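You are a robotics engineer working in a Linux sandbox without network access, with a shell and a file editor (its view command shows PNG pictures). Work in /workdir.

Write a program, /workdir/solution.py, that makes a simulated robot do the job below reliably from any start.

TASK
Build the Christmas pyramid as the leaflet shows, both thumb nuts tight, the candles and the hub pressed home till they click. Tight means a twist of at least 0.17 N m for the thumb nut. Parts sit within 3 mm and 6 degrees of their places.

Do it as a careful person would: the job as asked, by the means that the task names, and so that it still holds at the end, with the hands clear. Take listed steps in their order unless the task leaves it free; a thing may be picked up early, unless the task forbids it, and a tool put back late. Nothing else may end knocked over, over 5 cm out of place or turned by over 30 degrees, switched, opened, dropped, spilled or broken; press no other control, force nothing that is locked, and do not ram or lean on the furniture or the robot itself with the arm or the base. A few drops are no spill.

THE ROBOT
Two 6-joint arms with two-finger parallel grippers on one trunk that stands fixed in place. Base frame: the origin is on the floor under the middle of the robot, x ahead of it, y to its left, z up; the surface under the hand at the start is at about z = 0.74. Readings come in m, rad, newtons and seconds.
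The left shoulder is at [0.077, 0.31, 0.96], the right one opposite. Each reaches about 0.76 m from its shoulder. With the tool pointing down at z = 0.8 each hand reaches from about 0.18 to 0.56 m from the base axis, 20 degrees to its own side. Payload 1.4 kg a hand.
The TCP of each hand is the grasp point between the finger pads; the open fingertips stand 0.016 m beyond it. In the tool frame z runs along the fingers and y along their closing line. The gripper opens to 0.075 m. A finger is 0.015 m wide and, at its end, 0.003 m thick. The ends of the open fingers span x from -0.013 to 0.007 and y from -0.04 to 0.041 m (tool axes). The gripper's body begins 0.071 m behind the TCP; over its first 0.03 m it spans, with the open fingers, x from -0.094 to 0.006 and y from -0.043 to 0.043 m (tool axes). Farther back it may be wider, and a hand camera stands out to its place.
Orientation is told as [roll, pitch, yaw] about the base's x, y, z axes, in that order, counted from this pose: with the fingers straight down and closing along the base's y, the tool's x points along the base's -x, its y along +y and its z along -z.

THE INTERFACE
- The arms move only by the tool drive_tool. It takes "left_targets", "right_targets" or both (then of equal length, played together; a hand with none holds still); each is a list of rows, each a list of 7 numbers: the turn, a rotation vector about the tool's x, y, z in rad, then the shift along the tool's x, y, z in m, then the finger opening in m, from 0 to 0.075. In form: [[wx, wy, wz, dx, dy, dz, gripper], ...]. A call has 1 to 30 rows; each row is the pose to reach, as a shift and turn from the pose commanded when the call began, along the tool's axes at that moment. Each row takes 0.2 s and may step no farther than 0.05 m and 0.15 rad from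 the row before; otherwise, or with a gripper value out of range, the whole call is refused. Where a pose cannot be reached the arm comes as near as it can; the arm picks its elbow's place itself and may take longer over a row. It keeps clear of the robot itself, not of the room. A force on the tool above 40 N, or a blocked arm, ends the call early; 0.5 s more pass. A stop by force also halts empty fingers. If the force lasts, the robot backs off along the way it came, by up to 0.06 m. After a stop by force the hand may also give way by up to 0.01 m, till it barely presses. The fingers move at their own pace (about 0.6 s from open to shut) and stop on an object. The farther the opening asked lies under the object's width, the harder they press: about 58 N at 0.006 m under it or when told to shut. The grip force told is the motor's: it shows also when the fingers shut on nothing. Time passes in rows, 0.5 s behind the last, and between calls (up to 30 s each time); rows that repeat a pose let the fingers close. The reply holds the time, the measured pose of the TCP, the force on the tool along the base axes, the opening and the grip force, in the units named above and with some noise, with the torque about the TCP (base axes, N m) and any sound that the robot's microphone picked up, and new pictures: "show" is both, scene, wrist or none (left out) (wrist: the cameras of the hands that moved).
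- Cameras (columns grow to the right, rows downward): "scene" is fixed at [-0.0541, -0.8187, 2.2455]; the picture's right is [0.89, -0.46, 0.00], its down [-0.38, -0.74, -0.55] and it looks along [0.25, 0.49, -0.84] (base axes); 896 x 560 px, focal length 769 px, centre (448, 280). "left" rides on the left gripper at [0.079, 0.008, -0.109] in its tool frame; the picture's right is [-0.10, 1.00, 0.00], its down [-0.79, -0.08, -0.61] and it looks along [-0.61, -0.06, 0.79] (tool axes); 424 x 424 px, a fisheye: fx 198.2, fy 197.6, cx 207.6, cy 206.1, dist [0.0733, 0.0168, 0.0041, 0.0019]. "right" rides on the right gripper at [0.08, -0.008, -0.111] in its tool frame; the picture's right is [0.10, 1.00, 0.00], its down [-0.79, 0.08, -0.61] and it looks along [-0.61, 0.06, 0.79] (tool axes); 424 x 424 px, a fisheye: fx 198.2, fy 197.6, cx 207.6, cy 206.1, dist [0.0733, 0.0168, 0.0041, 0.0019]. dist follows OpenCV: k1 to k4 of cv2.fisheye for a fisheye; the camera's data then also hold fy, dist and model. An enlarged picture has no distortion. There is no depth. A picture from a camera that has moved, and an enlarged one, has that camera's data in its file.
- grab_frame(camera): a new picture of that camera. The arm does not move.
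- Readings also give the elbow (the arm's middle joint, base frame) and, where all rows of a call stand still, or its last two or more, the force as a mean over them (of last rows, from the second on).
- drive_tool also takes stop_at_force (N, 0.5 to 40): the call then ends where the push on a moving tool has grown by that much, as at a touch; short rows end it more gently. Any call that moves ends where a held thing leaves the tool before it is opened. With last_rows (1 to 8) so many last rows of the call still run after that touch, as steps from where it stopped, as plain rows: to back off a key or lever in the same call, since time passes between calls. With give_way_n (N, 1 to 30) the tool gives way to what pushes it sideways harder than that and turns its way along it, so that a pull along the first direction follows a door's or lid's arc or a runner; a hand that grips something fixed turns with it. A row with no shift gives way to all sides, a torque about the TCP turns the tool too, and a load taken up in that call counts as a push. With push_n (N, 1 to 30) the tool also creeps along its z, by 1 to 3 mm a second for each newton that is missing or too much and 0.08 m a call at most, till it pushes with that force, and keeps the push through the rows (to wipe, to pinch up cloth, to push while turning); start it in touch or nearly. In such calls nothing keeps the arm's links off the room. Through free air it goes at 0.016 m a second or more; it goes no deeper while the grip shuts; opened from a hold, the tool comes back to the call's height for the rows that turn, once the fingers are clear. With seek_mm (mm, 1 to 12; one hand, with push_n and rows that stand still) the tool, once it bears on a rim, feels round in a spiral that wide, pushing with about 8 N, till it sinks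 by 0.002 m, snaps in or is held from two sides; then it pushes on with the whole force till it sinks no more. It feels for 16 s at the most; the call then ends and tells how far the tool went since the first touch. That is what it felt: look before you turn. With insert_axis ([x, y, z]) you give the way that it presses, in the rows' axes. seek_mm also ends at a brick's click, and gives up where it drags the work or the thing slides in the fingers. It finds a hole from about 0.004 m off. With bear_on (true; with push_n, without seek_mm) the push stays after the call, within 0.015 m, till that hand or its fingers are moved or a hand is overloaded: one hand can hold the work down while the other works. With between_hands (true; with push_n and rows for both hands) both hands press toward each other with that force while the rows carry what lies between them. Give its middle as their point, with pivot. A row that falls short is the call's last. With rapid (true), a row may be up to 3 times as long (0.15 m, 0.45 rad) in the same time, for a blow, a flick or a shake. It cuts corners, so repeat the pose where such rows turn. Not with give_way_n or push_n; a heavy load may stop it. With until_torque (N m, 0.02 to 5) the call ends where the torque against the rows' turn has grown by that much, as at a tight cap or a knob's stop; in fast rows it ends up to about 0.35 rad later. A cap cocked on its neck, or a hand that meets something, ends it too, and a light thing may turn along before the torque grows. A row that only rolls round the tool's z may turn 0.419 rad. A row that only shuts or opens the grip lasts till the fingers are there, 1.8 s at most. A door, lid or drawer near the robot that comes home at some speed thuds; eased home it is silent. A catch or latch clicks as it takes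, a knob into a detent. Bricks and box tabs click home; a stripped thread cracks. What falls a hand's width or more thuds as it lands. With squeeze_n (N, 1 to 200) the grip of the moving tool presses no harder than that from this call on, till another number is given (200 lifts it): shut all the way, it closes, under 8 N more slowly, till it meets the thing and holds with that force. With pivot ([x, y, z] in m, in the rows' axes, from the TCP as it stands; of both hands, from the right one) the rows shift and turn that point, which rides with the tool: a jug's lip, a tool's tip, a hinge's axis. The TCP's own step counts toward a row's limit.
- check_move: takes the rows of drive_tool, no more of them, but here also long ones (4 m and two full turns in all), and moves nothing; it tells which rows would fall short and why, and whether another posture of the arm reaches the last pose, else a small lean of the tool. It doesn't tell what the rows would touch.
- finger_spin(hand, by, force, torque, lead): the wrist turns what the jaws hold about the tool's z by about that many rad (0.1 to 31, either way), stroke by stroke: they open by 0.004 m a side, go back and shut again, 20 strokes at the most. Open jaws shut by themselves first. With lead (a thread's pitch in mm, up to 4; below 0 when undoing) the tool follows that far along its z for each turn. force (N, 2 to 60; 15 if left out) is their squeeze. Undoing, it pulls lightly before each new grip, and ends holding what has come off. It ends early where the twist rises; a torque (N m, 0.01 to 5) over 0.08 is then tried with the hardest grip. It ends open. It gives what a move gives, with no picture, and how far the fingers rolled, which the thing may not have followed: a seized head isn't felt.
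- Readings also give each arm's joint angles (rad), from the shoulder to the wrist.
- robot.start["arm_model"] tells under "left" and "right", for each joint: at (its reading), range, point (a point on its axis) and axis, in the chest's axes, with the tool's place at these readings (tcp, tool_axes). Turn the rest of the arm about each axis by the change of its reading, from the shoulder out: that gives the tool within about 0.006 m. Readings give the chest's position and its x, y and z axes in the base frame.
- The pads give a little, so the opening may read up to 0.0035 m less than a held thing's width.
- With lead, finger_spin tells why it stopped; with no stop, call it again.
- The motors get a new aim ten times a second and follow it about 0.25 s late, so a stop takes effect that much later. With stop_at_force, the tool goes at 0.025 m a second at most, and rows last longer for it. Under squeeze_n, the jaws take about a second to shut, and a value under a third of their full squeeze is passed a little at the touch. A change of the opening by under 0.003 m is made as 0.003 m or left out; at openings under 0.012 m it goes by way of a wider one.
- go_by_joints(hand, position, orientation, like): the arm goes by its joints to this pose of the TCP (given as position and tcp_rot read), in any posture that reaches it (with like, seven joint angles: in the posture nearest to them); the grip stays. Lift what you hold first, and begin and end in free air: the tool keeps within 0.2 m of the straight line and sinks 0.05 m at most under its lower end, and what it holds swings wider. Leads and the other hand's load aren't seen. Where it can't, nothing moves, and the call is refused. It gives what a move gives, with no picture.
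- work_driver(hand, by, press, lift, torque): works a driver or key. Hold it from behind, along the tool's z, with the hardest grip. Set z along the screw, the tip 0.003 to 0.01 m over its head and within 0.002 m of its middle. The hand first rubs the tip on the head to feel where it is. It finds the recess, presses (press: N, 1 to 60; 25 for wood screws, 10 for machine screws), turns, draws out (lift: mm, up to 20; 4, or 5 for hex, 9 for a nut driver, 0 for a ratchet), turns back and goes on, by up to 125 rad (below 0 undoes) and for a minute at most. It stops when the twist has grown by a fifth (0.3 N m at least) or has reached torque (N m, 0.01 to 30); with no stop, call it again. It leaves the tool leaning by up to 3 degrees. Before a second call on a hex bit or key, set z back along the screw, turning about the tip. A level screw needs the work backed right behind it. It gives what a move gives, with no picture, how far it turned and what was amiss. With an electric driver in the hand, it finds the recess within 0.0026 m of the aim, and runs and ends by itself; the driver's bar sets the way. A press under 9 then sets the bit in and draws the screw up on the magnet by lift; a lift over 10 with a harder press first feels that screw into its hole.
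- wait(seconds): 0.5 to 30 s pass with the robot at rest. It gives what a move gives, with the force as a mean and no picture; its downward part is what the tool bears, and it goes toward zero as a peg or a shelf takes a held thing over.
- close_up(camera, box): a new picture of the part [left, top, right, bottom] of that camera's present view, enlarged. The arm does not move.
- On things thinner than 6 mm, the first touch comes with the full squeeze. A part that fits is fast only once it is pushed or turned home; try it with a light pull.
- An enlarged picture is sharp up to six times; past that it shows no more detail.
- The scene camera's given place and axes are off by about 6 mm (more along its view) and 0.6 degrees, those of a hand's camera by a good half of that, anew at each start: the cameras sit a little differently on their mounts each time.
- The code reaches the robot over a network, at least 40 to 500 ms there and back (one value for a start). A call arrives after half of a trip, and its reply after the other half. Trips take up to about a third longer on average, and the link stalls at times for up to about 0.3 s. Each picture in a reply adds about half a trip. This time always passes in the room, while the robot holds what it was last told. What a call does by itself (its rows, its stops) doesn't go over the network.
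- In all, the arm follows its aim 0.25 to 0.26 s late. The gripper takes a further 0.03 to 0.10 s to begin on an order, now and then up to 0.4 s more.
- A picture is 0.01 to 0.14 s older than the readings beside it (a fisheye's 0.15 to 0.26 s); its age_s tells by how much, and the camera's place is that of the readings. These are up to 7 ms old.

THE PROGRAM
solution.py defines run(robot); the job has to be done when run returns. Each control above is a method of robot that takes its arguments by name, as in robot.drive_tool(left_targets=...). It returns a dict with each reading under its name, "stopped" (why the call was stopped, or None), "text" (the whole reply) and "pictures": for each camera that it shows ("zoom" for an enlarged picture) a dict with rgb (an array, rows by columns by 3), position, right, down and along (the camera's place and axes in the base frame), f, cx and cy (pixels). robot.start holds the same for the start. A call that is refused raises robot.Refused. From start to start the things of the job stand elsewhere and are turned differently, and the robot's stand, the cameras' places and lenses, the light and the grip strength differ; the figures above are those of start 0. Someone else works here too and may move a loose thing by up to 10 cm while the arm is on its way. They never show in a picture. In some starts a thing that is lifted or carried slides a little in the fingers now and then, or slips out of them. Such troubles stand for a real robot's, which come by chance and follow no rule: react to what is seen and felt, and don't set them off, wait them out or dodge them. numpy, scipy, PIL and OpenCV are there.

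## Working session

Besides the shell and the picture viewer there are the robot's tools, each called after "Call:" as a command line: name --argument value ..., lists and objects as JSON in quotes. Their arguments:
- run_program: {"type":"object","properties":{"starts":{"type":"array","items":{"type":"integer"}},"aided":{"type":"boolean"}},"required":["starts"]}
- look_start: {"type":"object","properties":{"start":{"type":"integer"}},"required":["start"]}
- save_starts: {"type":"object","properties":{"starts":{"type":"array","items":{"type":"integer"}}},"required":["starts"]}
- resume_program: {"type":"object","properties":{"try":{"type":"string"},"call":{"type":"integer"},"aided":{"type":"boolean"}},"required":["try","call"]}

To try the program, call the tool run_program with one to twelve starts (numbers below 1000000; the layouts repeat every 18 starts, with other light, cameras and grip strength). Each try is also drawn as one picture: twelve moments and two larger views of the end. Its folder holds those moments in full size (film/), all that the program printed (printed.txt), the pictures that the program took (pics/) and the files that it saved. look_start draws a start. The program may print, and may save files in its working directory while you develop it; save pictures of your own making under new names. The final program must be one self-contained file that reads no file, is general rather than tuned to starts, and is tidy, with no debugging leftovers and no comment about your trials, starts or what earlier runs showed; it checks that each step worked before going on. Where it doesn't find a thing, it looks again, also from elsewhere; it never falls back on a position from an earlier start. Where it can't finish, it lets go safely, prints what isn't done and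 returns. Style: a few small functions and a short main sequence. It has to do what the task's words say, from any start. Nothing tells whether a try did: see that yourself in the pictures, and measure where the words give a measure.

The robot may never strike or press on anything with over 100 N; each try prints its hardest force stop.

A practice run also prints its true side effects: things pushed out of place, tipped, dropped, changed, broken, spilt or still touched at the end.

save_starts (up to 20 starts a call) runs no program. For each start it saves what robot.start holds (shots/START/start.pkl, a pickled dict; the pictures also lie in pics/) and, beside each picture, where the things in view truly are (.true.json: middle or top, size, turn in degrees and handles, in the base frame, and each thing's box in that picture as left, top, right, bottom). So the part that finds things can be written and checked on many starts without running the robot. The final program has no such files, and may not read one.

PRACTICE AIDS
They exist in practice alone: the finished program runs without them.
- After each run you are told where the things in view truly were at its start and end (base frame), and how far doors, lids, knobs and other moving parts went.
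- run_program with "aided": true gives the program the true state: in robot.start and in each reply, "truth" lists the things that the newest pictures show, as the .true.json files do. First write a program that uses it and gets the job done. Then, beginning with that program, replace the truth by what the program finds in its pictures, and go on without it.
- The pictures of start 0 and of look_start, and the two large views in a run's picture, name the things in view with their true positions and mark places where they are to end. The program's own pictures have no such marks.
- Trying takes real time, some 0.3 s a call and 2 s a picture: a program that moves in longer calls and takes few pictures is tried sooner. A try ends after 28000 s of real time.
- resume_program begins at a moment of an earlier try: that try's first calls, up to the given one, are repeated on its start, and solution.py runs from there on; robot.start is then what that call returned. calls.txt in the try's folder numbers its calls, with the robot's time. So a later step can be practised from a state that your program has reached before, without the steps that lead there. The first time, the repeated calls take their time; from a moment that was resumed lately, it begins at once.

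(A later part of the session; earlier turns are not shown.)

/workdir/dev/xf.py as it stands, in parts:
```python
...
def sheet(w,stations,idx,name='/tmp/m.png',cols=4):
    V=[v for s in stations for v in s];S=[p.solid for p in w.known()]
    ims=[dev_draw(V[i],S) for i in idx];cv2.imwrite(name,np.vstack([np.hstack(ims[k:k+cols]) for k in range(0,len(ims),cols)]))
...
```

```bash
cd /workdir; sed -n 1325,1584p solution.py; sed -n 116,138p solution.py; sed -n 233,322p solution.py
```

```text
def assume(world, views, part, pose, doubt):
    """Takes a part to lie near a pose; tells how well the pictures bear out the part or the load that hides it."""
    part.put(pose, np.zeros(6))
    part.loosen(doubt, pose @ shift(part.shape.middle * (part.kind not in FLAT)))
    part.known = True
    matches = [confirm(world, views, each) for each in [part] + part.load]
    return max(matches[0], np.mean(matches) + 0.15 * bool(part.load))


def levelled(kind, pose):
    """The pose made upright, about the telling part and without turning the x axis aside."""
    pivot = shift(telling_points(kind).mean(0))
    return frame(rotation(Z * bearing(pose[:, 0])), (pose @ pivot)[:3, 3]) @ inv(pivot)


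def best_match(world, views, part, poses):
    """The match, pose and doubt of the guess that the edges bear out best; an upright one gets a start."""
    def tried(pose, level):
        doubt = DOUBTS.get(part.kind, spread(5, 2)) * np.where(level, (0.05, 0.05, 1, 1, 1, 1), 1)
        for _ in range(2):
            with world.belief.on_trial():
                match, pose, part.known = assume(world, views, part, pose, doubt), part.pose, False
            if match < 0.5:
                break
        return match + 0.025 * level - np.mean(world.sunk(part.kind, pose) > 6 * MM), pose, doubt

    guesses = sorted([tried(pose, False) for pose in poses], key=first, reverse=True)
    guesses += [tried(levelled(part.kind, guess[1]), True) for guess in guesses[:2] if part.kind not in FLAT]
    return max(guesses, key=first)


def accept(world, views, part, match, pose, doubt):
    part.forget()
    if match > 0.62:
        assume(world, views, part, pose, doubt)
        sunk = world.sunk(part.kind, part.pose)
        part.local = shift(sunk[sunk < 5 * MM].max(initial=0) * Z) @ part.local


def find(world, stations, kind, seats):
    """Tries likely places for the missing parts of a kind; a fair match or a seat counts if no good match turns up."""
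    def is_new(point):
        return not any(part.known and part.surrounds(point) for part in world.all(kind))

    def take(guess):
        if world.missing(kind) and is_new(apply(guess[1], search.telling.mean(0))):
            accept(world, views, world.missing(kind)[0], *guess)

    search, views, fair = Search(world, stations, kind), sum(stations, []), []
    for place in islice(filter(is_new, search.places()), 2 * len(world.missing(kind)) + 9):
        fair.append(best_match(world, views, world.missing(kind)[0], search.poses_at(place)))
        if fair[-1][0] > 0.72:
            take(fair.pop())
        if not world.missing(kind):
            return
    for seat in seats:
        match, *rest = best_match(world, views, world.missing(kind)[0], seat @ SYMMETRIES[kind][:8])
        fair.append((match + 0.1, *rest))
    for guess in sorted(fair, key=first, reverse=True):
        take(guess)


def find_spin(world, views, turntable):
    """The turntable spins at a touch, so every way that it may face is tried."""
    def match(spin):
        with world.belief.on_trial():
            turntable.local = turntable.local @ spin
            return confirm(world, views, turntable) + 0.05 * (spin is SPINS[0])

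    turntable.local = turntable.local @ max(SPINS[-3:] + SPINS[:5], key=match)


def recheck(world, views, part, at_work):
    """Looks whether a part is still where it was. What is fast or built in is only measured anew."""
    if part.parent:
        part.unsettle()
        if part.kind == 'turntable':
            find_spin(world, views, part)
        match = confirm(world, views, part)
        if match < 0.4 and at_work and not part.fast:
            part.forget()
    else:
        fitted = part.fitted
        match, pose, doubt = best_match(world, views, part, [part.pose])
        accept(world, views, part, match - 0.05 * (part.kind not in FLAT), pose, doubt)
        part.fitted = fitted and part.known


def take_stock(world, step):
    """Looks all round for every thing, and again from other places if some are missing."""
    for arm in world.arms:
        find_fingers(world, arm)
    for outward in (0, 0.2):
        stations = survey(world, outward)
        for kind in KIT:
            for part in world.all(kind):
                if part.known:
                    recheck(world, sum(stations, []), part, kind == step.kind)
            if world.missing(kind):
                if kind in FLAT:
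                    world.rim = table_rim([views[0] for views in stations])
                find(world, stations, kind, step.host.pose @ step.seats if kind == step.kind else [])
        if all(part.known for part in world.parts):
            return


# ---------------------------------------------------------------- grasps

SPINS = [turn(Z * k * pi / 12) for k in range(24)]
FLIPS = [np.eye(4), turn(Z * pi), turn(X * pi), turn(Y * pi)]
SYMMETRIES = dict(base=FLIPS[:1], turntable=SPINS, candle=SPINS, nut=SPINS, hub=SPINS, vane=FLIPS[:1], bar=FLIPS,
                  column=[flip @ spin for flip in FLIPS[::2] for spin in SPINS])

# Where each part may be pinched: x and z on it, how far the fingertips pass that point, its width there and a cost.
# The pads close along its y, unless angles in degrees follow, which turn the pinch about its x and z.
PINCHES = dict(base=[(62, 25, 5, 22, 0), (-62, 25, 5, 22, 0)],
               turntable=[(0, 82, 14, 6, 0), (0, 122, 9, 6, 0.5)],
               candle=[(0, 38, 11, 11.8, 0), (0, 38, 3.5, 11.8, 0.3), (0, 12, 3.5, 11.8, 1),
                       (0, 38, 1, 11.8, 2), (0, 12, 1, 11.8, 2.5)],
               column=[(0, 36, 11, 20, 0), (0, 36, 6, 20, 0.2), (0, 0, 6, 18, 0.6), (0, 36, 3, 20, 2)],
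               bar=[(0, 0, 2.5, 24, 0), (0, 0, 1, 24, 0.2), (31, 0, 2.5, 24, 0.4), (50, 0, 2, 24, 0.8),
                    *[(x, 0, -0.5, 24, 2) for x in (0, 31, 62)], (31, 0, 3, 10, 2, 90, 0)],
               nut=[(0, 13, 5, 24.6, 0), (0, 13, 2.5, 24.6, 0.4)],
               hub=[(0, 29, 9, 14, 0), (0, 32, 8, 14, 0.15), (0, 35, 5, 14, 0.4), (0, 9, 5, 54, 0.7)],
               vane=[(8, 9, 5.5, 8.8, 0), (8, 11, 3.5, 8.8, 0.3), (8, 13, 2.5, 8.8, 0.7), (24, 10, 3.5, 8.8, 1),
                     (24, 5, 3, 8.8, 1), (8, 5, 3, 8.8, 1.2), (0, -7, 3.5, 5.8, 1), (0, -9, 2, 5.8, 2, 0, 90),
                     (66, 12, -4, 3, 2, 120, 0), (18, 8, 4.5, 16, 2.5, 90, 0),
                     *[(18, 8, 5, 18, 6, roll, 0) for roll in (50, 65, 115, 130)]])
CLEAR = dict(base=30, turntable=76, candle=48, column=34, bar=60, nut=34, hub=42, vane=36)
PRESSES = 20, 26, 33


class Grasp:
    """A pose of the tool in a part's frame."""

    def __init__(self, kind, pose, width, depth, cost):
        self.kind, self.pose, self.width, self.depth, self.cost = kind, pose, width, depth, cost
        self.clear = CLEAR[kind] * MM
        self.wide, self.ajar = round(width + 0.011, 4), round(width + 0.008, 4)

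    def at(self, pose):
        return Grasp(self.kind, pose, self.width, self.depth, self.cost)


@cache
def grasps(kind):
    """All pinches of a part in which nothing but the pads touches it, the best first."""
    found, yaws = [], dict(vane=(0, 180), base=range(0, 360, 30), bar=(0, 180)).get(kind, (0,))
    hand = np.vstack([finger_shape(1).done().cloud, palm_shape(1).done().cloud])
    tree = cKDTree(hand)
    for (x, z, depth, width, cost, *angles), pitch, yaw in product(PINCHES[kind], radians(range(-180, 180, 15)), yaws):
        pinch = frame(Rotation.from_euler('xz', angles or (0, 0), degrees=True).as_matrix(), (x * MM, 0, z * MM))
        pose = pinch @ backed(tool_pose(0, 0, pitch, radians(yaw)), (16 - depth) * MM)
        cloud = apply(inv(pose), SHAPES[kind].cloud)
        cloud[:, 1] = np.abs(cloud[:, 1]) - width * MM / 2
        beside = cloud[(cloud[:, 1] > MM) | (cloud[:, 2] < -0.055)]
        if not len(beside) or tree.query(beside, distance_upper_bound=0.01)[0].min() > 2.5 * MM:
            lean = min(abs(pitch), pi - abs(pitch) if angles else pi, 1.2)
            found.append(Grasp(kind, pose, width * MM, depth * MM, cost + lean))
    return sorted(found, key=lambda grasp: grasp.cost)


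def rough_grasps(part):
    """Level pinches of a nut whichever way it lies, for it is nearly a ball."""
    return [Grasp('nut', inv(part.pose) @ backed(tool_pose(part.middle, 0, pitch, yaw), 0.012), 0.026, 0.004, 9)
            for pitch, yaw in product(radians((-35, -45, -55)), radians(range(-60, 61, 20))) if part.kind == 'nut']


def easiest(room, poses, opening, clear, rise, suits=np.any):
    """Of some tool poses, the cost and number of the best one that the hand can back away from and rise from."""
    poses = np.array(poses)
    ways = np.array([poses, raised(poses, rise), backed(poses, 0.015), backed(poses, clear)])
    costs = np.max([room.arm.awkwardness(way) for way in ways], axis=0) + room.arm.misgiving(poses)
    costs[(poses[:, 2, :3] @ room.arm.skin(opening)[::5].T).min(1) + poses[:, 2, 3] < TABLE - MM] = np.inf
    for care, k in product((1, 0.4), np.argsort(costs)[:np.isfinite(costs).sum()]):
        if suits(poses[k]) and all(room.gap(pose, opening, care=care) > 0 for pose in ways[:, k]):
            return costs[k] + 1.3 * (1 - care), k
    return np.inf, None


def pick_cost(room, part, grasp):
    """The cost of taking a part from where it lies, and the grasp turned as suits best."""
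    turned = [grasp.at(symmetry @ grasp.pose) for symmetry in SYMMETRIES[part.kind]]
    cost, k = easiest(room, [part.pose @ option.pose for option in turned], grasp.wide, grasp.clear, 0.03)
    return cost, turned[k or 0]


def put_cost(room, step, grasp):
    """The cost of putting a part held so in a seat, and its best pose there on the host."""
    def strong_enough(pose):
        if step.kind in CLICKING:
            return room.arm.can_bear(PRESSES[0], pose, inv(grasp.pose)[:3, 3])
        return grasp.width > 4 * MM   # a blade would swing between the pads

    goals = step.goals()
    cost, k = easiest(room, step.host.pose @ goals @ grasp.pose, grasp.ajar, grasp.clear, step.rise, strong_enough)
    return cost + grasp.cost, goals[k or 0]


def hand_sweep(arm, grasp):
    """Points that the hand passes as it opens and backs away, in the part's frame."""
    return np.vstack([apply(backed(grasp.pose, distance), arm.skin(opening))
                      for distance, opening in ((0, grasp.width), (0, grasp.wide), (0.012, grasp.wide))])


def relays(giver, held, takers):
    """Those of the other hand's grasps, each with a cost, that leave the giver's fingers room."""
    tree = cKDTree(hand_sweep(giver, held))
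    for cost, grasp in takers:
        sweep = hand_sweep(giver.twin, grasp)[::3]
        margin = np.minimum(3 * MM + 0.1 * norm(sweep - grasp.pose[:3, 3], axis=1), 0.015)
        for symmetry in SYMMETRIES[grasp.kind][::2 if len(SYMMETRIES[grasp.kind]) > 4 else 1]:
            if (tree.query(apply(symmetry, sweep), distance_upper_bound=0.016)[0] > margin).all():
                yield cost, grasp.at(symmetry @ grasp.pose)


def rated_grasps(world, arm, part, step):
    """All of an arm's grasps by how well they serve to put a part in its seat."""
    room = Room(world, arm, [], part)
    costs = [min(put_cost(room, step, grasp)[0], 10 + grasp.cost) for grasp in grasps(part.kind)]
    return sorted(zip(costs, grasps(part.kind)), key=first)


def plan_pick(world, part, step):
    """The arm and grasp for a part: one that also serves to put it in its seat, else one to hand it over with."""
    best, others = (np.inf, None, None), []
    for arm in world.nearer_arm(part), world.nearer_arm(part).twin:
        room, without = Room(world, arm, []), Room(world, arm, [], part)
        for grasp in grasps(part.kind) + rough_grasps(part):
            if grasp.cost < best[0]:
                cost, turned = pick_cost(room, part, grasp)
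                if cost + grasp.cost < best[0]:
                    others.append((cost + 0.5 * grasp.cost, arm, turned))
                    best = min(best, (cost + put_cost(without, step, turned)[0], arm, turned), key=first)
    if best[0] > 3.5 and others:
        takers = {arm: rated_grasps(world, arm.twin, part, step) for arm in {option[1] for option in others}}
        best = min([best] + [(cost + 1.5 + next(relays(arm, grasp, takers[arm]), [20])[0], arm, grasp)
                             for cost, arm, grasp in sorted(others, key=first)[:24]], key=first)
    if best[1] is None:
        raise Trouble(f'no hand can take the {part.kind} where it lies')
    return best[1:]


def meeting_pose(world, giver, grasp):
    """Where the giver may hold its part so that the other hand can take it with a grasp."""
    places = RANDOM.uniform((0.3, -0.2, TABLE + 0.1), (0.5, 0.2, TABLE + 0.33), (30000, 3))
    poses = frames(Rotation.random(len(places), RANDOM).as_rotvec(), places)
    gives, takes = poses @ inv(giver.held.local), poses @ grasp.pose
    costs = 2 * places[:, 2] + sum(np.maximum(arm.awkwardness(tools), arm.awkwardness(backed(tools, grasp.clear)))
                                   for arm, tools in ((giver, gives), (giver.twin, takes)))
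    room = Room(world, giver, [])
    for k in np.argsort(costs)[:min(np.isfinite(costs).sum(), 150)]:
        if all(room.gap(backed(gives[k], distance), grasp.wide, True) > 0.008 for distance in (0, grasp.clear)):
            beside = Room(world, giver.twin, [gives[k]], giver.held)
            if beside.gap(takes[k], grasp.wide) > 0 and beside.gap(backed(takes[k], grasp.clear), grasp.wide) > 0.008:
                return gives[k]


# ---------------------------------------------------------------- picking and putting

# ---------------------------------------------------------------- shapes (sizes in mm)

# Mean and spread of each material's tone: log brightness, log red/green, log green/blue.
TONES = np.array([
    [-0.05, 0.00, 0.00, 0.30, 0.025, 0.025],   # table
    [0.05, 0.255, 0.165, 0.28, 0.025, 0.035],  # pine
    [-0.15, 0.375, 0.385, 0.32, 0.03, 0.06],   # beech
    [-1.10, 1.35, 0.05, 0.40, 0.35, 0.25],     # red
    [-0.50, 0.39, 0.95, 0.42, 0.06, 0.33],     # gold
    [-0.45, 0.19, 0.10, 0.42, 0.06, 0.10],     # steel
    [-0.05, 0.16, -0.02, 0.30, 0.03, 0.04],    # snow
    [-0.20, 0.24, 0.11, 0.28, 0.035, 0.06],    # wax
    [-1.35, -0.60, 0.45, 0.35, 0.28, 0.17],    # fir
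    [-0.70, 0.52, 0.52, 0.30, 0.07, 0.15],     # walnut
    [-1.40, 0.45, 0.35, 0.60, 0.45, 0.40],     # dark: burnt rims, holes
    [-1.60, 0.14, -0.03, 0.45, 0.12, 0.14],    # black
    [-0.15, 0.42, 0.70, 0.40, 0.10, 0.35],     # flame
    [0.00, 0.17, 0.01, 0.35, 0.035, 0.05]])    # paper
TABLETOP, PINE, BEECH, RED, GOLD, STEEL, SNOW, WAX, FIR, WALNUT, DARK, BLACK, FLAME, PAPER = range(14)
DEEPENING = np.zeros((len(TONES), 3))   # wood has a richer colour in the shade
DEEPENING[[PINE, BEECH]] = (0, 0.07, 0.15), (0, 0.18, 0.55)


def base_shape():
    shape = Shape().lathe([(77.65, 0), (77.7, 12.7), (75.6, 15.5)], BEECH, sides=48)
    shape.lathe([(12, 15.5), (11, 28)], GOLD).hole(circle(3.15, 28, sides=16), Z, GOLD)
    for at in (-62, 62):
        shape.lathe([(2.93, 15.5), (2.93, 122.1), (1.7, 124)], STEEL, (0, at), 24)
        shape.lathe([(8.5, 15.5), (11.05, 28.8)], GOLD, (at, 0)).hole(circle(6.15, 28.8, (at, 0), 24), Z, GOLD)
    return shape


def turntable_shape():
    shape = Shape().lathe([(1.5, 0), (2.95, 1.9), (2.95, 132.1), (1.5, 134)], STEEL, sides=24)
    for at in circle(29, sides=3):
        shape.lathe([(11.1, 21.1), (5.1, 33.4), (8.55, 33.4), (2.8, 44.3), (6, 44.3), (0.5, 56.2)], FIR, at, 16)
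    return shape.lathe([(43.6, 10.5), (43.6, 15)], SNOW, sides=48, creases=(1,))


def column_shape():
    half = [(9.2, -43), (9.9, -42.2), (9.9, -30), (7.8, -25.9), (9.4, -21), (7.4, -15.4)]
    shape = Shape().lathe(half + [(8.3, 0)] + [(r, -z) for r, z in half[::-1]], RED)
    return shape.hole(circle(3.6, 43, sides=16), Z, RED).hole(circle(3.6, -43, sides=16), -Z, RED)


def candle_shape():
    return Shape(1).lathe([(5.9, 0), (5.9, 50)], WAX).lathe([(1.6, 50), (3.25, 54.4), (0.6, 64)], FLAME)


def bar_shape():
    corners = np.array([(1, 1), (-1, 1), (-1, -1), (1, -1)]) * (69.7, 5.75)
    outline = np.vstack([circle(6.15, 0, at, 32)[np.arange(8 * k, 8 * k + 9) % 32] for k, at in enumerate(corners)])
    shape = Shape().loft([outline - 5 * Z, outline + 5 * Z], WALNUT)
    for x, face in product((-62, 0, 62), (-1, 1)):
        shape.hole(circle(3.7, 5 * face, (x, 0), 16), face * Z, WALNUT)
    return shape


def nut_shape():
    shape = Shape(1, 2).lathe([(8, 0), (8.2, 3.2), (12.3, 7.2), (12.3, 18.8), (6, 25)], GOLD, creases=(0, 4))
    return shape.hole(circle(3, sides=16), -Z, GOLD)


def hub_shape():
    shape = Shape(1).lathe([(27, 0), (27, 16.3), (26, 17.4)], RED, sides=48)
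    for k in range(6):
        shape.hole(apply(turn(Z * k * pi / 3), rectangle(15.9, 22.2, -3.15, 3.15, 17.4)), Z, RED)
    shape.lathe([(6.5, 17.4), (6.7, 35), (7.8, 40.4), (1, 49.5)], GOLD)
    return shape.hole(circle(3, sides=16), -Z, RED)


def vane_shape():
    shape = Shape(1.5, 2).box(-5, 36.8, -4.4, 4.4, 0, 16, BEECH, creases=(1,))
    shape.loft([rectangle(-w, w, -w, w, z) for w, z in ((2, -11), (2.9, -10), (2.9, 0))], BEECH)
    blade = [(32.9, -7), (78.9, -20), (88.9, -14), (88.9, 14), (78.9, 20), (32.9, 7)]
    pitch = frame(rotation(X * pi / 6), 12 * Z)
    return shape.loft([apply(pitch, np.c_[blade, [z] * 6]) for z in (-1.5, 1.5)], PINE, DARK, creases=(0, 1))


def board_shape():
    return Shape(3, 4).box(-139.9, 139.9, -104.8, 104.8, 0, 16, PINE)


def leaflet_shape():
    shape = Shape(5, 7).box(0, 2, -213, 213, 0, 298, PAPER, turn(Y * radians(28)))
    return shape.box(0, 174, -213, 213, 0, 2, PAPER)


def finger_shape(side):
    """A finger in the tool's axes, with its pad at y = 0."""
    levels = [(-63, -91, 10, 2.8, 22), (-51, -91, 9.8, 2.8, 21.5), (-44, -65, 9.3, 2.1, 19), (-34, -47, 8.7, 1.3, 15),
              (-18, -32, 7.7, 0, 9), (-2, -18, 6.9, 0, 5.2), (16, -5.5, 6, 0, 2.7)]
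    return Shape(1, 4).loft([rectangle(x0, x1, *sorted((side * y0, side * y1)), z)
                             for z, x0, x1, y0, y1 in levels], BLACK)


def palm_shape(side):
    shape = Shape(9, 11).box(-98, 10, -43, 43, -89, -62, BLACK).box(-96, -76, -20, 20, -110, -89, BLACK)
    shape.lathe([(30, -200), (30, -89)], BLACK, (-44, 0), 16)
    return shape.box(-15, 76, 8 * side - 6, 8 * side + 6, -128, -116, BLACK)


def lens_shape(side):
    return Shape(9, 11).box(74, 100, 8 * side - 13, 8 * side + 13, -134, -108, BLACK)


SHAPES = {make.__name__[:-6]: make().done() for make in (
    base_shape, turntable_shape, column_shape, candle_shape, bar_shape, nut_shape, hub_shape, vane_shape,
    board_shape, leaflet_shape)}
KIT = dict(base=1, board=2, leaflet=1, turntable=1, hub=1, column=2, bar=1, nut=2, vane=6, candle=2)
CLICKING = 'candle', 'hub'
```

```bash
cd /workdir/runs/042_start191; ls film; sed -n 1,3p calls.txt | cut -c1-400; awk 'NR>=70 && NR<=130' calls.txt | cut -c1-170; ls pics | grep png | tr '\n' ' ' | cut -c1-2600
```

```text
00_0s.png
01_44s.png
02_72s.png
03_150s.png
04_213s.png
05_266s.png
06_373s.png
07_467s.png
08_649s.png
09_900s.png
10_1002s.png
11_1113s.png
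1 0.8 s go_by_joints
2 3.0 s drive_tool
3 3.8 s go_by_joints
70 72.4 s drive_tool
71 98.6 s drive_tool
72 98.7 s close_up
73 100.1 s drive_tool
74 100.2 s close_up
75 101.7 s drive_tool
76 103.0 s drive_tool
77 109.5 s drive_tool
78 110.8 s drive_tool
79 112.4 s drive_tool
80 112.5 s close_up
81 120.2 s drive_tool
82 123.9 s drive_tool
83 124.0 s close_up
84 126.8 s drive_tool
85 126.9 s close_up
86 128.4 s drive_tool
87 129.2 s drive_tool
88 131.5 s drive_tool
89 131.5 s close_up
90 140.1 s drive_tool
91 146.1 s drive_tool
92 146.2 s close_up
93 147.2 s drive_tool
94 147.3 s close_up
95 149.6 s drive_tool
96 150.8 s drive_tool
97 150.8 s close_up
98 153.3 s drive_tool
99 154.3 s drive_tool
100 154.4 s close_up
101 155.7 s drive_tool
102 158.5 s drive_tool
103 158.6 s close_up
104 163.3 s drive_tool
105 163.3 s close_up
106 165.4 s drive_tool
107 165.5 s close_up
108 166.9 s drive_tool
109 168.2 s drive_tool
110 170.5 s drive_tool
111 170.6 s close_up
112 176.7 s drive_tool
113 176.7 s close_up
114 178.2 s drive_tool
115 178.3 s close_up
116 180.8 s drive_tool
117 181.8 s drive_tool
118 181.9 s close_up
119 184.1 s drive_tool
120 185.1 s drive_tool
121 185.2 s close_up
122 187.7 s drive_tool
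123 188.7 s drive_tool
124 188.7 s close_up
125 190.4 s drive_tool
126 192.2 s drive_tool
127 192.3 s close_up
128 193.7 s drive_tool
129 195.7 s drive_tool
130 195.8 s close_up
000_left.png 000_right.png 000_scene.png 008_left.png 009_zoom.png 012_left.png 013_zoom.png 017_right.png 018_zoom.png 021_right.png 022_zoom.png 025_left.png 026_zoom.png 027_zoom.png 029_left.png 030_zoom.png 031_zoom.png 034_left.png 035_zoom.png 036_zoom.png 038_left.png 039_zoom.png 040_zoom.png 043_left.png 044_zoom.png 045_zoom.png 047_left.png 048_zoom.png 049_zoom.png 053_right.png 054_zoom.png 055_zoom.png 058_right.png 059_zoom.png 060_zoom.png 062_right.png 063_zoom.png 064_zoom.png 067_right.png 068_zoom.png 069_zoom.png 071_right.png 072_zoom.png 073_zoom.png 076_right.png 077_zoom.png 078_zoom.png 083_zoom.png 085_zoom.png 092_zoom.png 096_zoom.png 099_zoom.png 103_zoom.png 107_zoom.png 109_zoom.png 113_zoom.png 116_zoom.png 120_zoom.png 122_zoom.png 124_zoom.png 129_zoom.png 132_zoom.png 134_zoom.png 137_zoom.png 140_zoom.png 144_zoom.png 147_zoom.png 150_zoom.png 153_zoom.png 155_zoom.png 159_zoom.png 161_zoom.png 164_zoom.png 167_zoom.png 170_zoom.png 174_zoom.png 176_zoom.png 178_zoom.png 182_zoom.png 184_zoom.png 187_zoom.png 190_zoom.png 192_zoom.png 194_zoom.png 198_zoom.png 200_zoom.png 202_zoom.png 206_zoom.png 209_zoom.png 211_zoom.png 214_zoom.png 216_zoom.png 218_zoom.png 222_zoom.png 224_zoom.png 226_zoom.png 231_zoom.png 233_zoom.png 235_zoom.png 238_zoom.png 241_zoom.png 245_zoom.png 247_zoom.png 250_zoom.png 253_zoom.png 257_zoom.png 260_zoom.png 262_zoom.png 265_zoom.png 267_zoom.png 270_zoom.png 273_zoom.png 276_zoom.png 278_zoom.png 281_zoom.png 286_zoom.png 288_zoom.png 293_zoom.png 295_zoom.png 299_zoom.png 301_zoom.png 303_zoom.png 306_zoom.png 310_zoom.png 312_zoom.png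 315_zoom.png 317_zoom.png 320_zoom.png 322_zoom.png 325_zoom.png 327_zoom.png 331_zoom.png 333_zoom.png 336_zoom.png 338_zoom.png 341_zoom.png 343_zoom.png 346_zoom.png 348_zoom.png 352_zoom.png 354_zoom.png 357_zoom.png 359_zoom.png 362_zoom.png 364_zoom.png 367_zoom.png 369_zoom.png 372_zoom.png 377_zoom.png 382_left.png 383_zoom.png 387_left.png 388_zoom.png 391_right.png 392_zoom.png 396_right.png 397_zoom.png 400_left.png 401_zoom.png 402_zoom.png 404_left.png 405_zoom.png 406_zoom.png 408_left.png 409_zoom.png 410_zoom.png 412_left.png 413_zoom.png 414_zoom.png 416_left.png 417_zoom.png 418_zoom.png 420_left.png 421_zoom.png 422_zoom.png 426_right.png 427_zoom.png 428_zoom.png 430_right.png 431_zoom.png 432_zoom.png 434_right.png 435_zoom.png 436_zoom.png 438_right.png 439_zoom.png 440_zoom.png 442_right.png 443_zoom.png 444_zoom.png 446_right.png 447_zoom.png 448_zoom.png 453_left.png 454_zoom.png 458_left.png 459_zoom.png 462_right.png 463_zoo
```

```bash
cd /workdir; cat > /tmp/sheet.py <<'E'
import sys,glob,os
import numpy as np, cv2
# sheet.py OUT run from to [size] [cols]
def num(f): return int(os.path.basename(f).split('_')[0])
out,run,a,b=sys.argv[1:5];S=int(sys.argv[5]) if len(sys.argv)>5 else 300;C=int(sys.argv[6]) if len(sys.argv)>6 else 5
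files=[f for f in sorted(glob.glob(f'/workdir/runs/{run}/pics/*.png'),key=num) if int(a)<=num(f)<=int(b)]
ims=[]
for f in files:
    im=cv2.resize(cv2.imread(f),(S,S),interpolation=cv2.INTER_AREA);cv2.putText(im,os.path.basename(f)[:-4],(4,16),0,0.5,(0,0,255),1);ims.append(im)
ims+=[ims[0]*0]*(-len(ims)%C)
cv2.imwrite(out,np.vstack([np.hstack(ims[i:i+C]) for i in range(0,len(ims),C)]))
E
python3 /tmp/sheet.py /tmp/a.png 042_start191 83 130 280 5; python3 /tmp/sheet.py /tmp/b.png 042_start191 325 380 280 6; python3 - <<'E'
import cv2,numpy as np
ims=[cv2.imread(f'/workdir/runs/042_start191/film/{n}.png') for n in ('00_0s','02_72s','04_213s','05_266s','06_373s','07_467s')]
h,w=ims[0].shape[:2];print(h,w)
ims=[cv2.resize(i[int(h*.15):int(h*.8),int(w*.25):int(w*.7)],(500,450)) for i in ims]
cv2.imwrite('/tmp/c.png',np.vstack([np.hstack(ims[:3]),np.hstack(ims[3:])]))
E
```

```text
400 640
```

View /tmp/a.png

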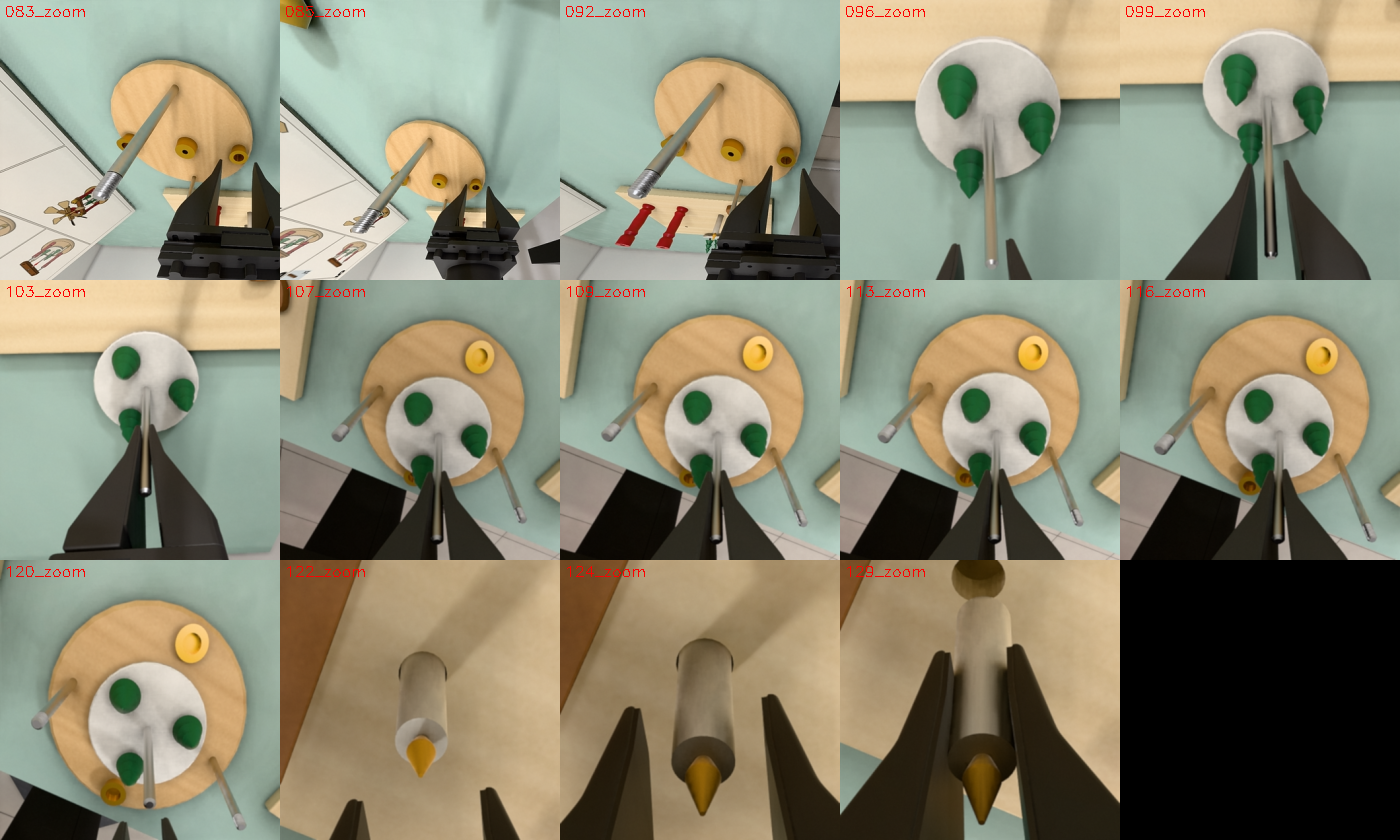

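View /tmp/b.png

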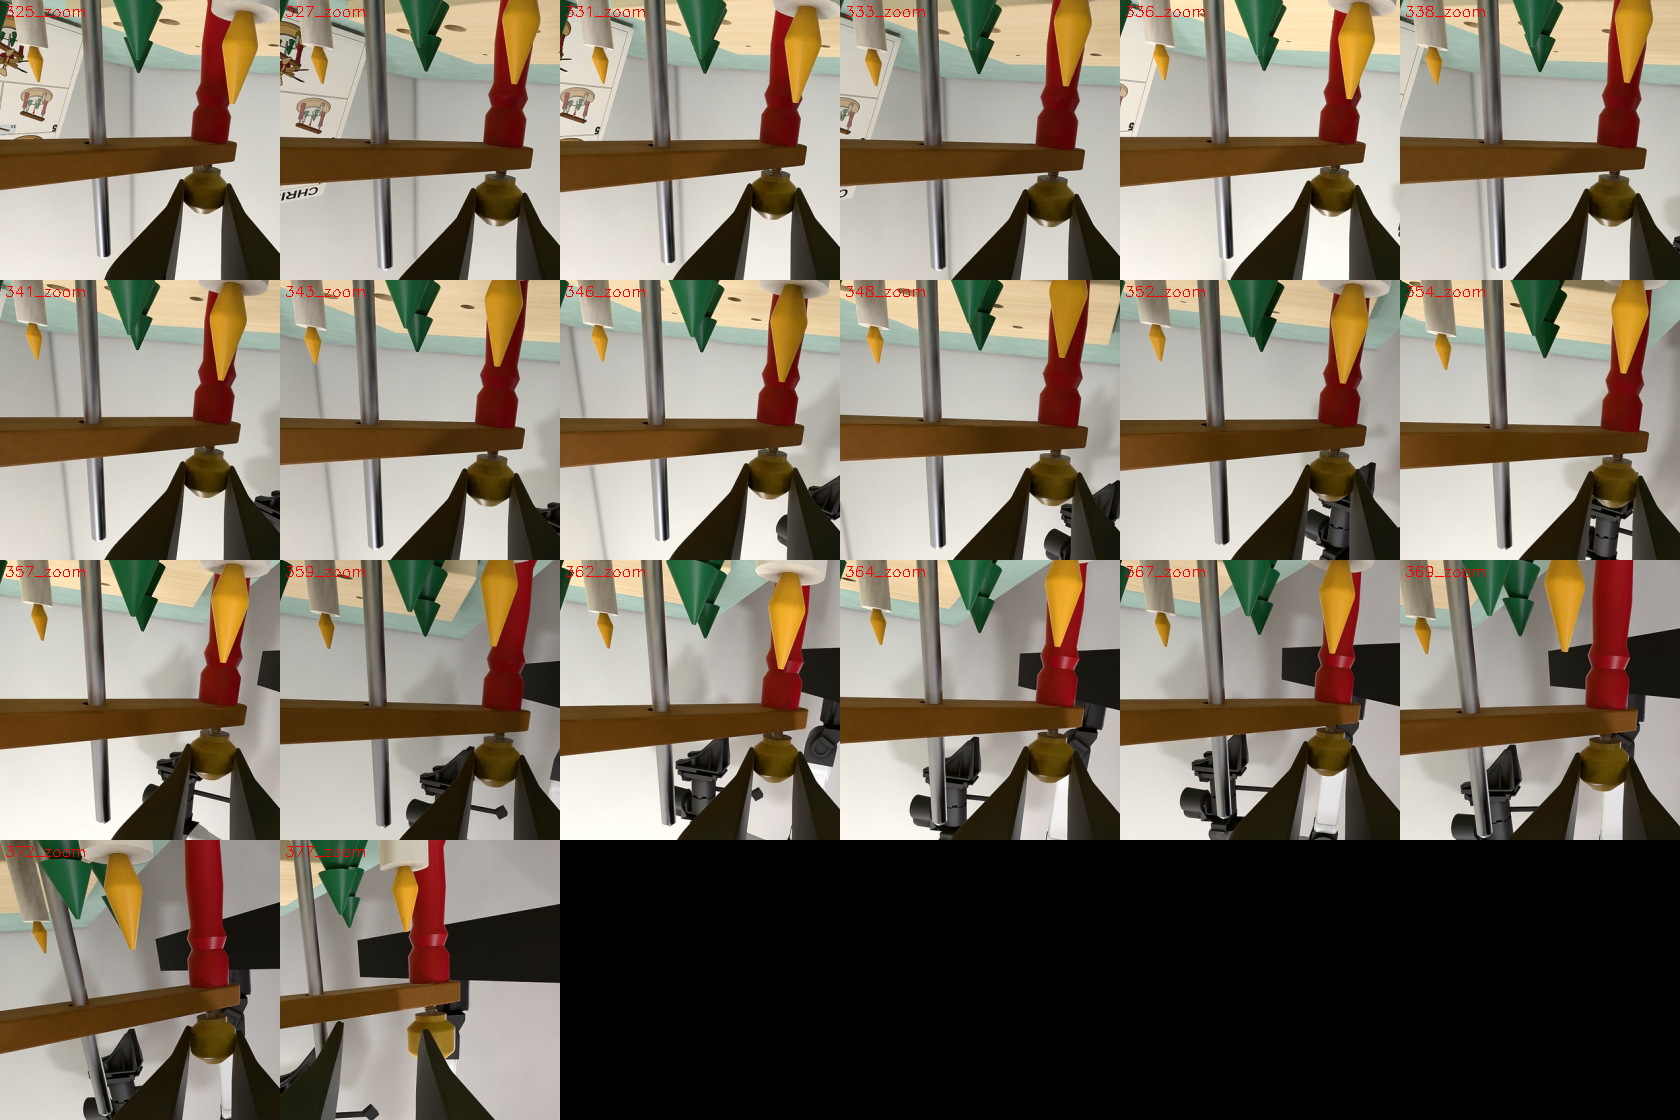

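```bash
cd /workdir; python3 /tmp/sheet.py /tmp/b.png 042_start191 276 323 330 5; awk 'NR>=245 && NR<=290' runs/042_start191/calls.txt | tr '\n' ';'
```

```text
245 352.5 s close_up;246 354.0 s drive_tool;247 354.1 s close_up;248 355.5 s drive_tool;249 357.9 s drive_tool;250 358.0 s close_up;251 360.1 s drive_tool;252 366.8 s drive_tool;253 372.6 s drive_tool;254 372.7 s close_up;255 378.6 s drive_tool;256 378.7 s close_up;257 390.4 s drive_tool;258 391.1 s drive_tool;259 397.3 s drive_tool;260 397.4 s close_up;261 398.9 s drive_tool;262 399.0 s close_up;263 400.4 s drive_tool;264 401.7 s drive_tool;265 403.6 s drive_tool;266 403.7 s close_up;267 410.5 s drive_tool;268 410.6 s close_up;269 412.0 s drive_tool;270 412.1 s close_up;271 414.8 s drive_tool;272 416.0 s drive_tool;273 416.1 s close_up;274 418.8 s drive_tool;275 420.4 s drive_tool;276 420.4 s close_up;277 422.0 s drive_tool;278 422.1 s close_up;279 424.9 s drive_tool;280 426.4 s drive_tool;281 426.5 s close_up;282 427.9 s drive_tool;283 428.0 s close_up;284 430.8 s drive_tool;285 432.4 s drive_tool;286 432.4 s close_up;287 434.0 s drive_tool;288 434.1 s close_up;289 436.9 s drive_tool;290 438.4 s drive_tool;
```

View /tmp/b.png

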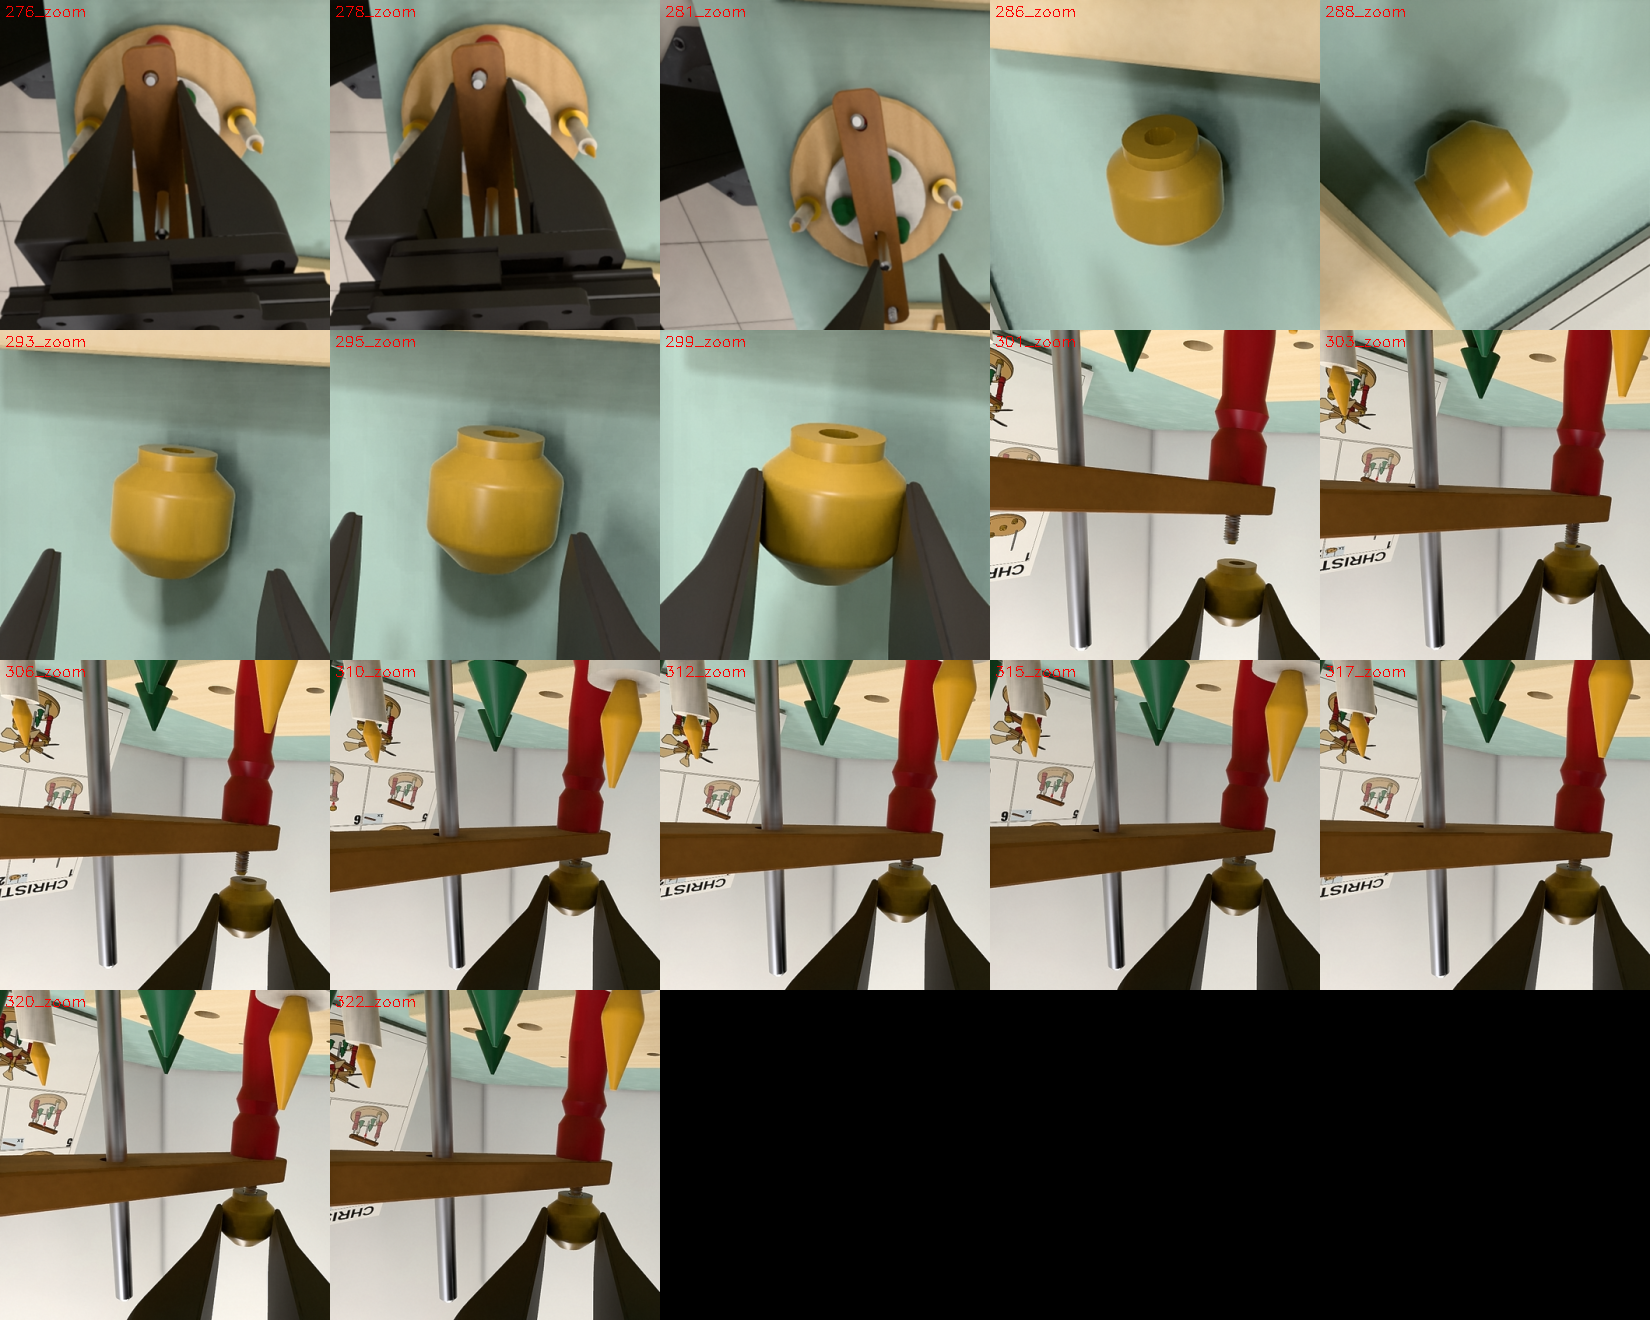

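```bash
cd /workdir; python3 /tmp/sheet.py /tmp/a.png 042_start186 372 398 300 5;  python3 /tmp/sheet.py /tmp/b.png 042_start186 665 705 300 5; ls runs/042_start186/pics | grep png | awk -F_ '$1>340 && $1<790' | tr '\n' ' ' | sed 's/_zoom.png/z/g; s/.png//g'
```

```text
343z 346z 348z 352z 355z 357z 360z 364z 366z 369z 372z 375z 378z 380z 384z 388z 390_right 399_left 400z 403_left 404z 408_right 409z 414_right 415z 417_left 418z 419z 421_left 422z 423z 425_left 426z 427z 429_left 430z 431z 433_left 434z 435z 437_left 439z 440z 443_right 444z 445z 447_right 448z 449z 451_right 452z 453z 455_right 456z 457z 459_right 460z 461z 463_right 464z 466z 469z 471z 476z 478z 482z 484z 486z 489z 492z 495z 497z 503z 505z 513z 526z 538z 547z 559z 567z 577z 591z 603z 615z 628z 655z 685z 690z 692z 696z 698z 706_left 707z 711_left 712z 715_right 716z 720_right 721z 723_left 724z 725z 727_left 728z 729z 731_left 732z 733z 735_left 736z 737z 739_left 740z 741z 744_left 745z 746z 749_right 750z 751z 753_right 754z 755z 757_right 758z 759z 761_right 762z 763z 765_right 766z 767z 769_right 770z 771z 774z 778z 782_left 783z 787_left 788z 
```

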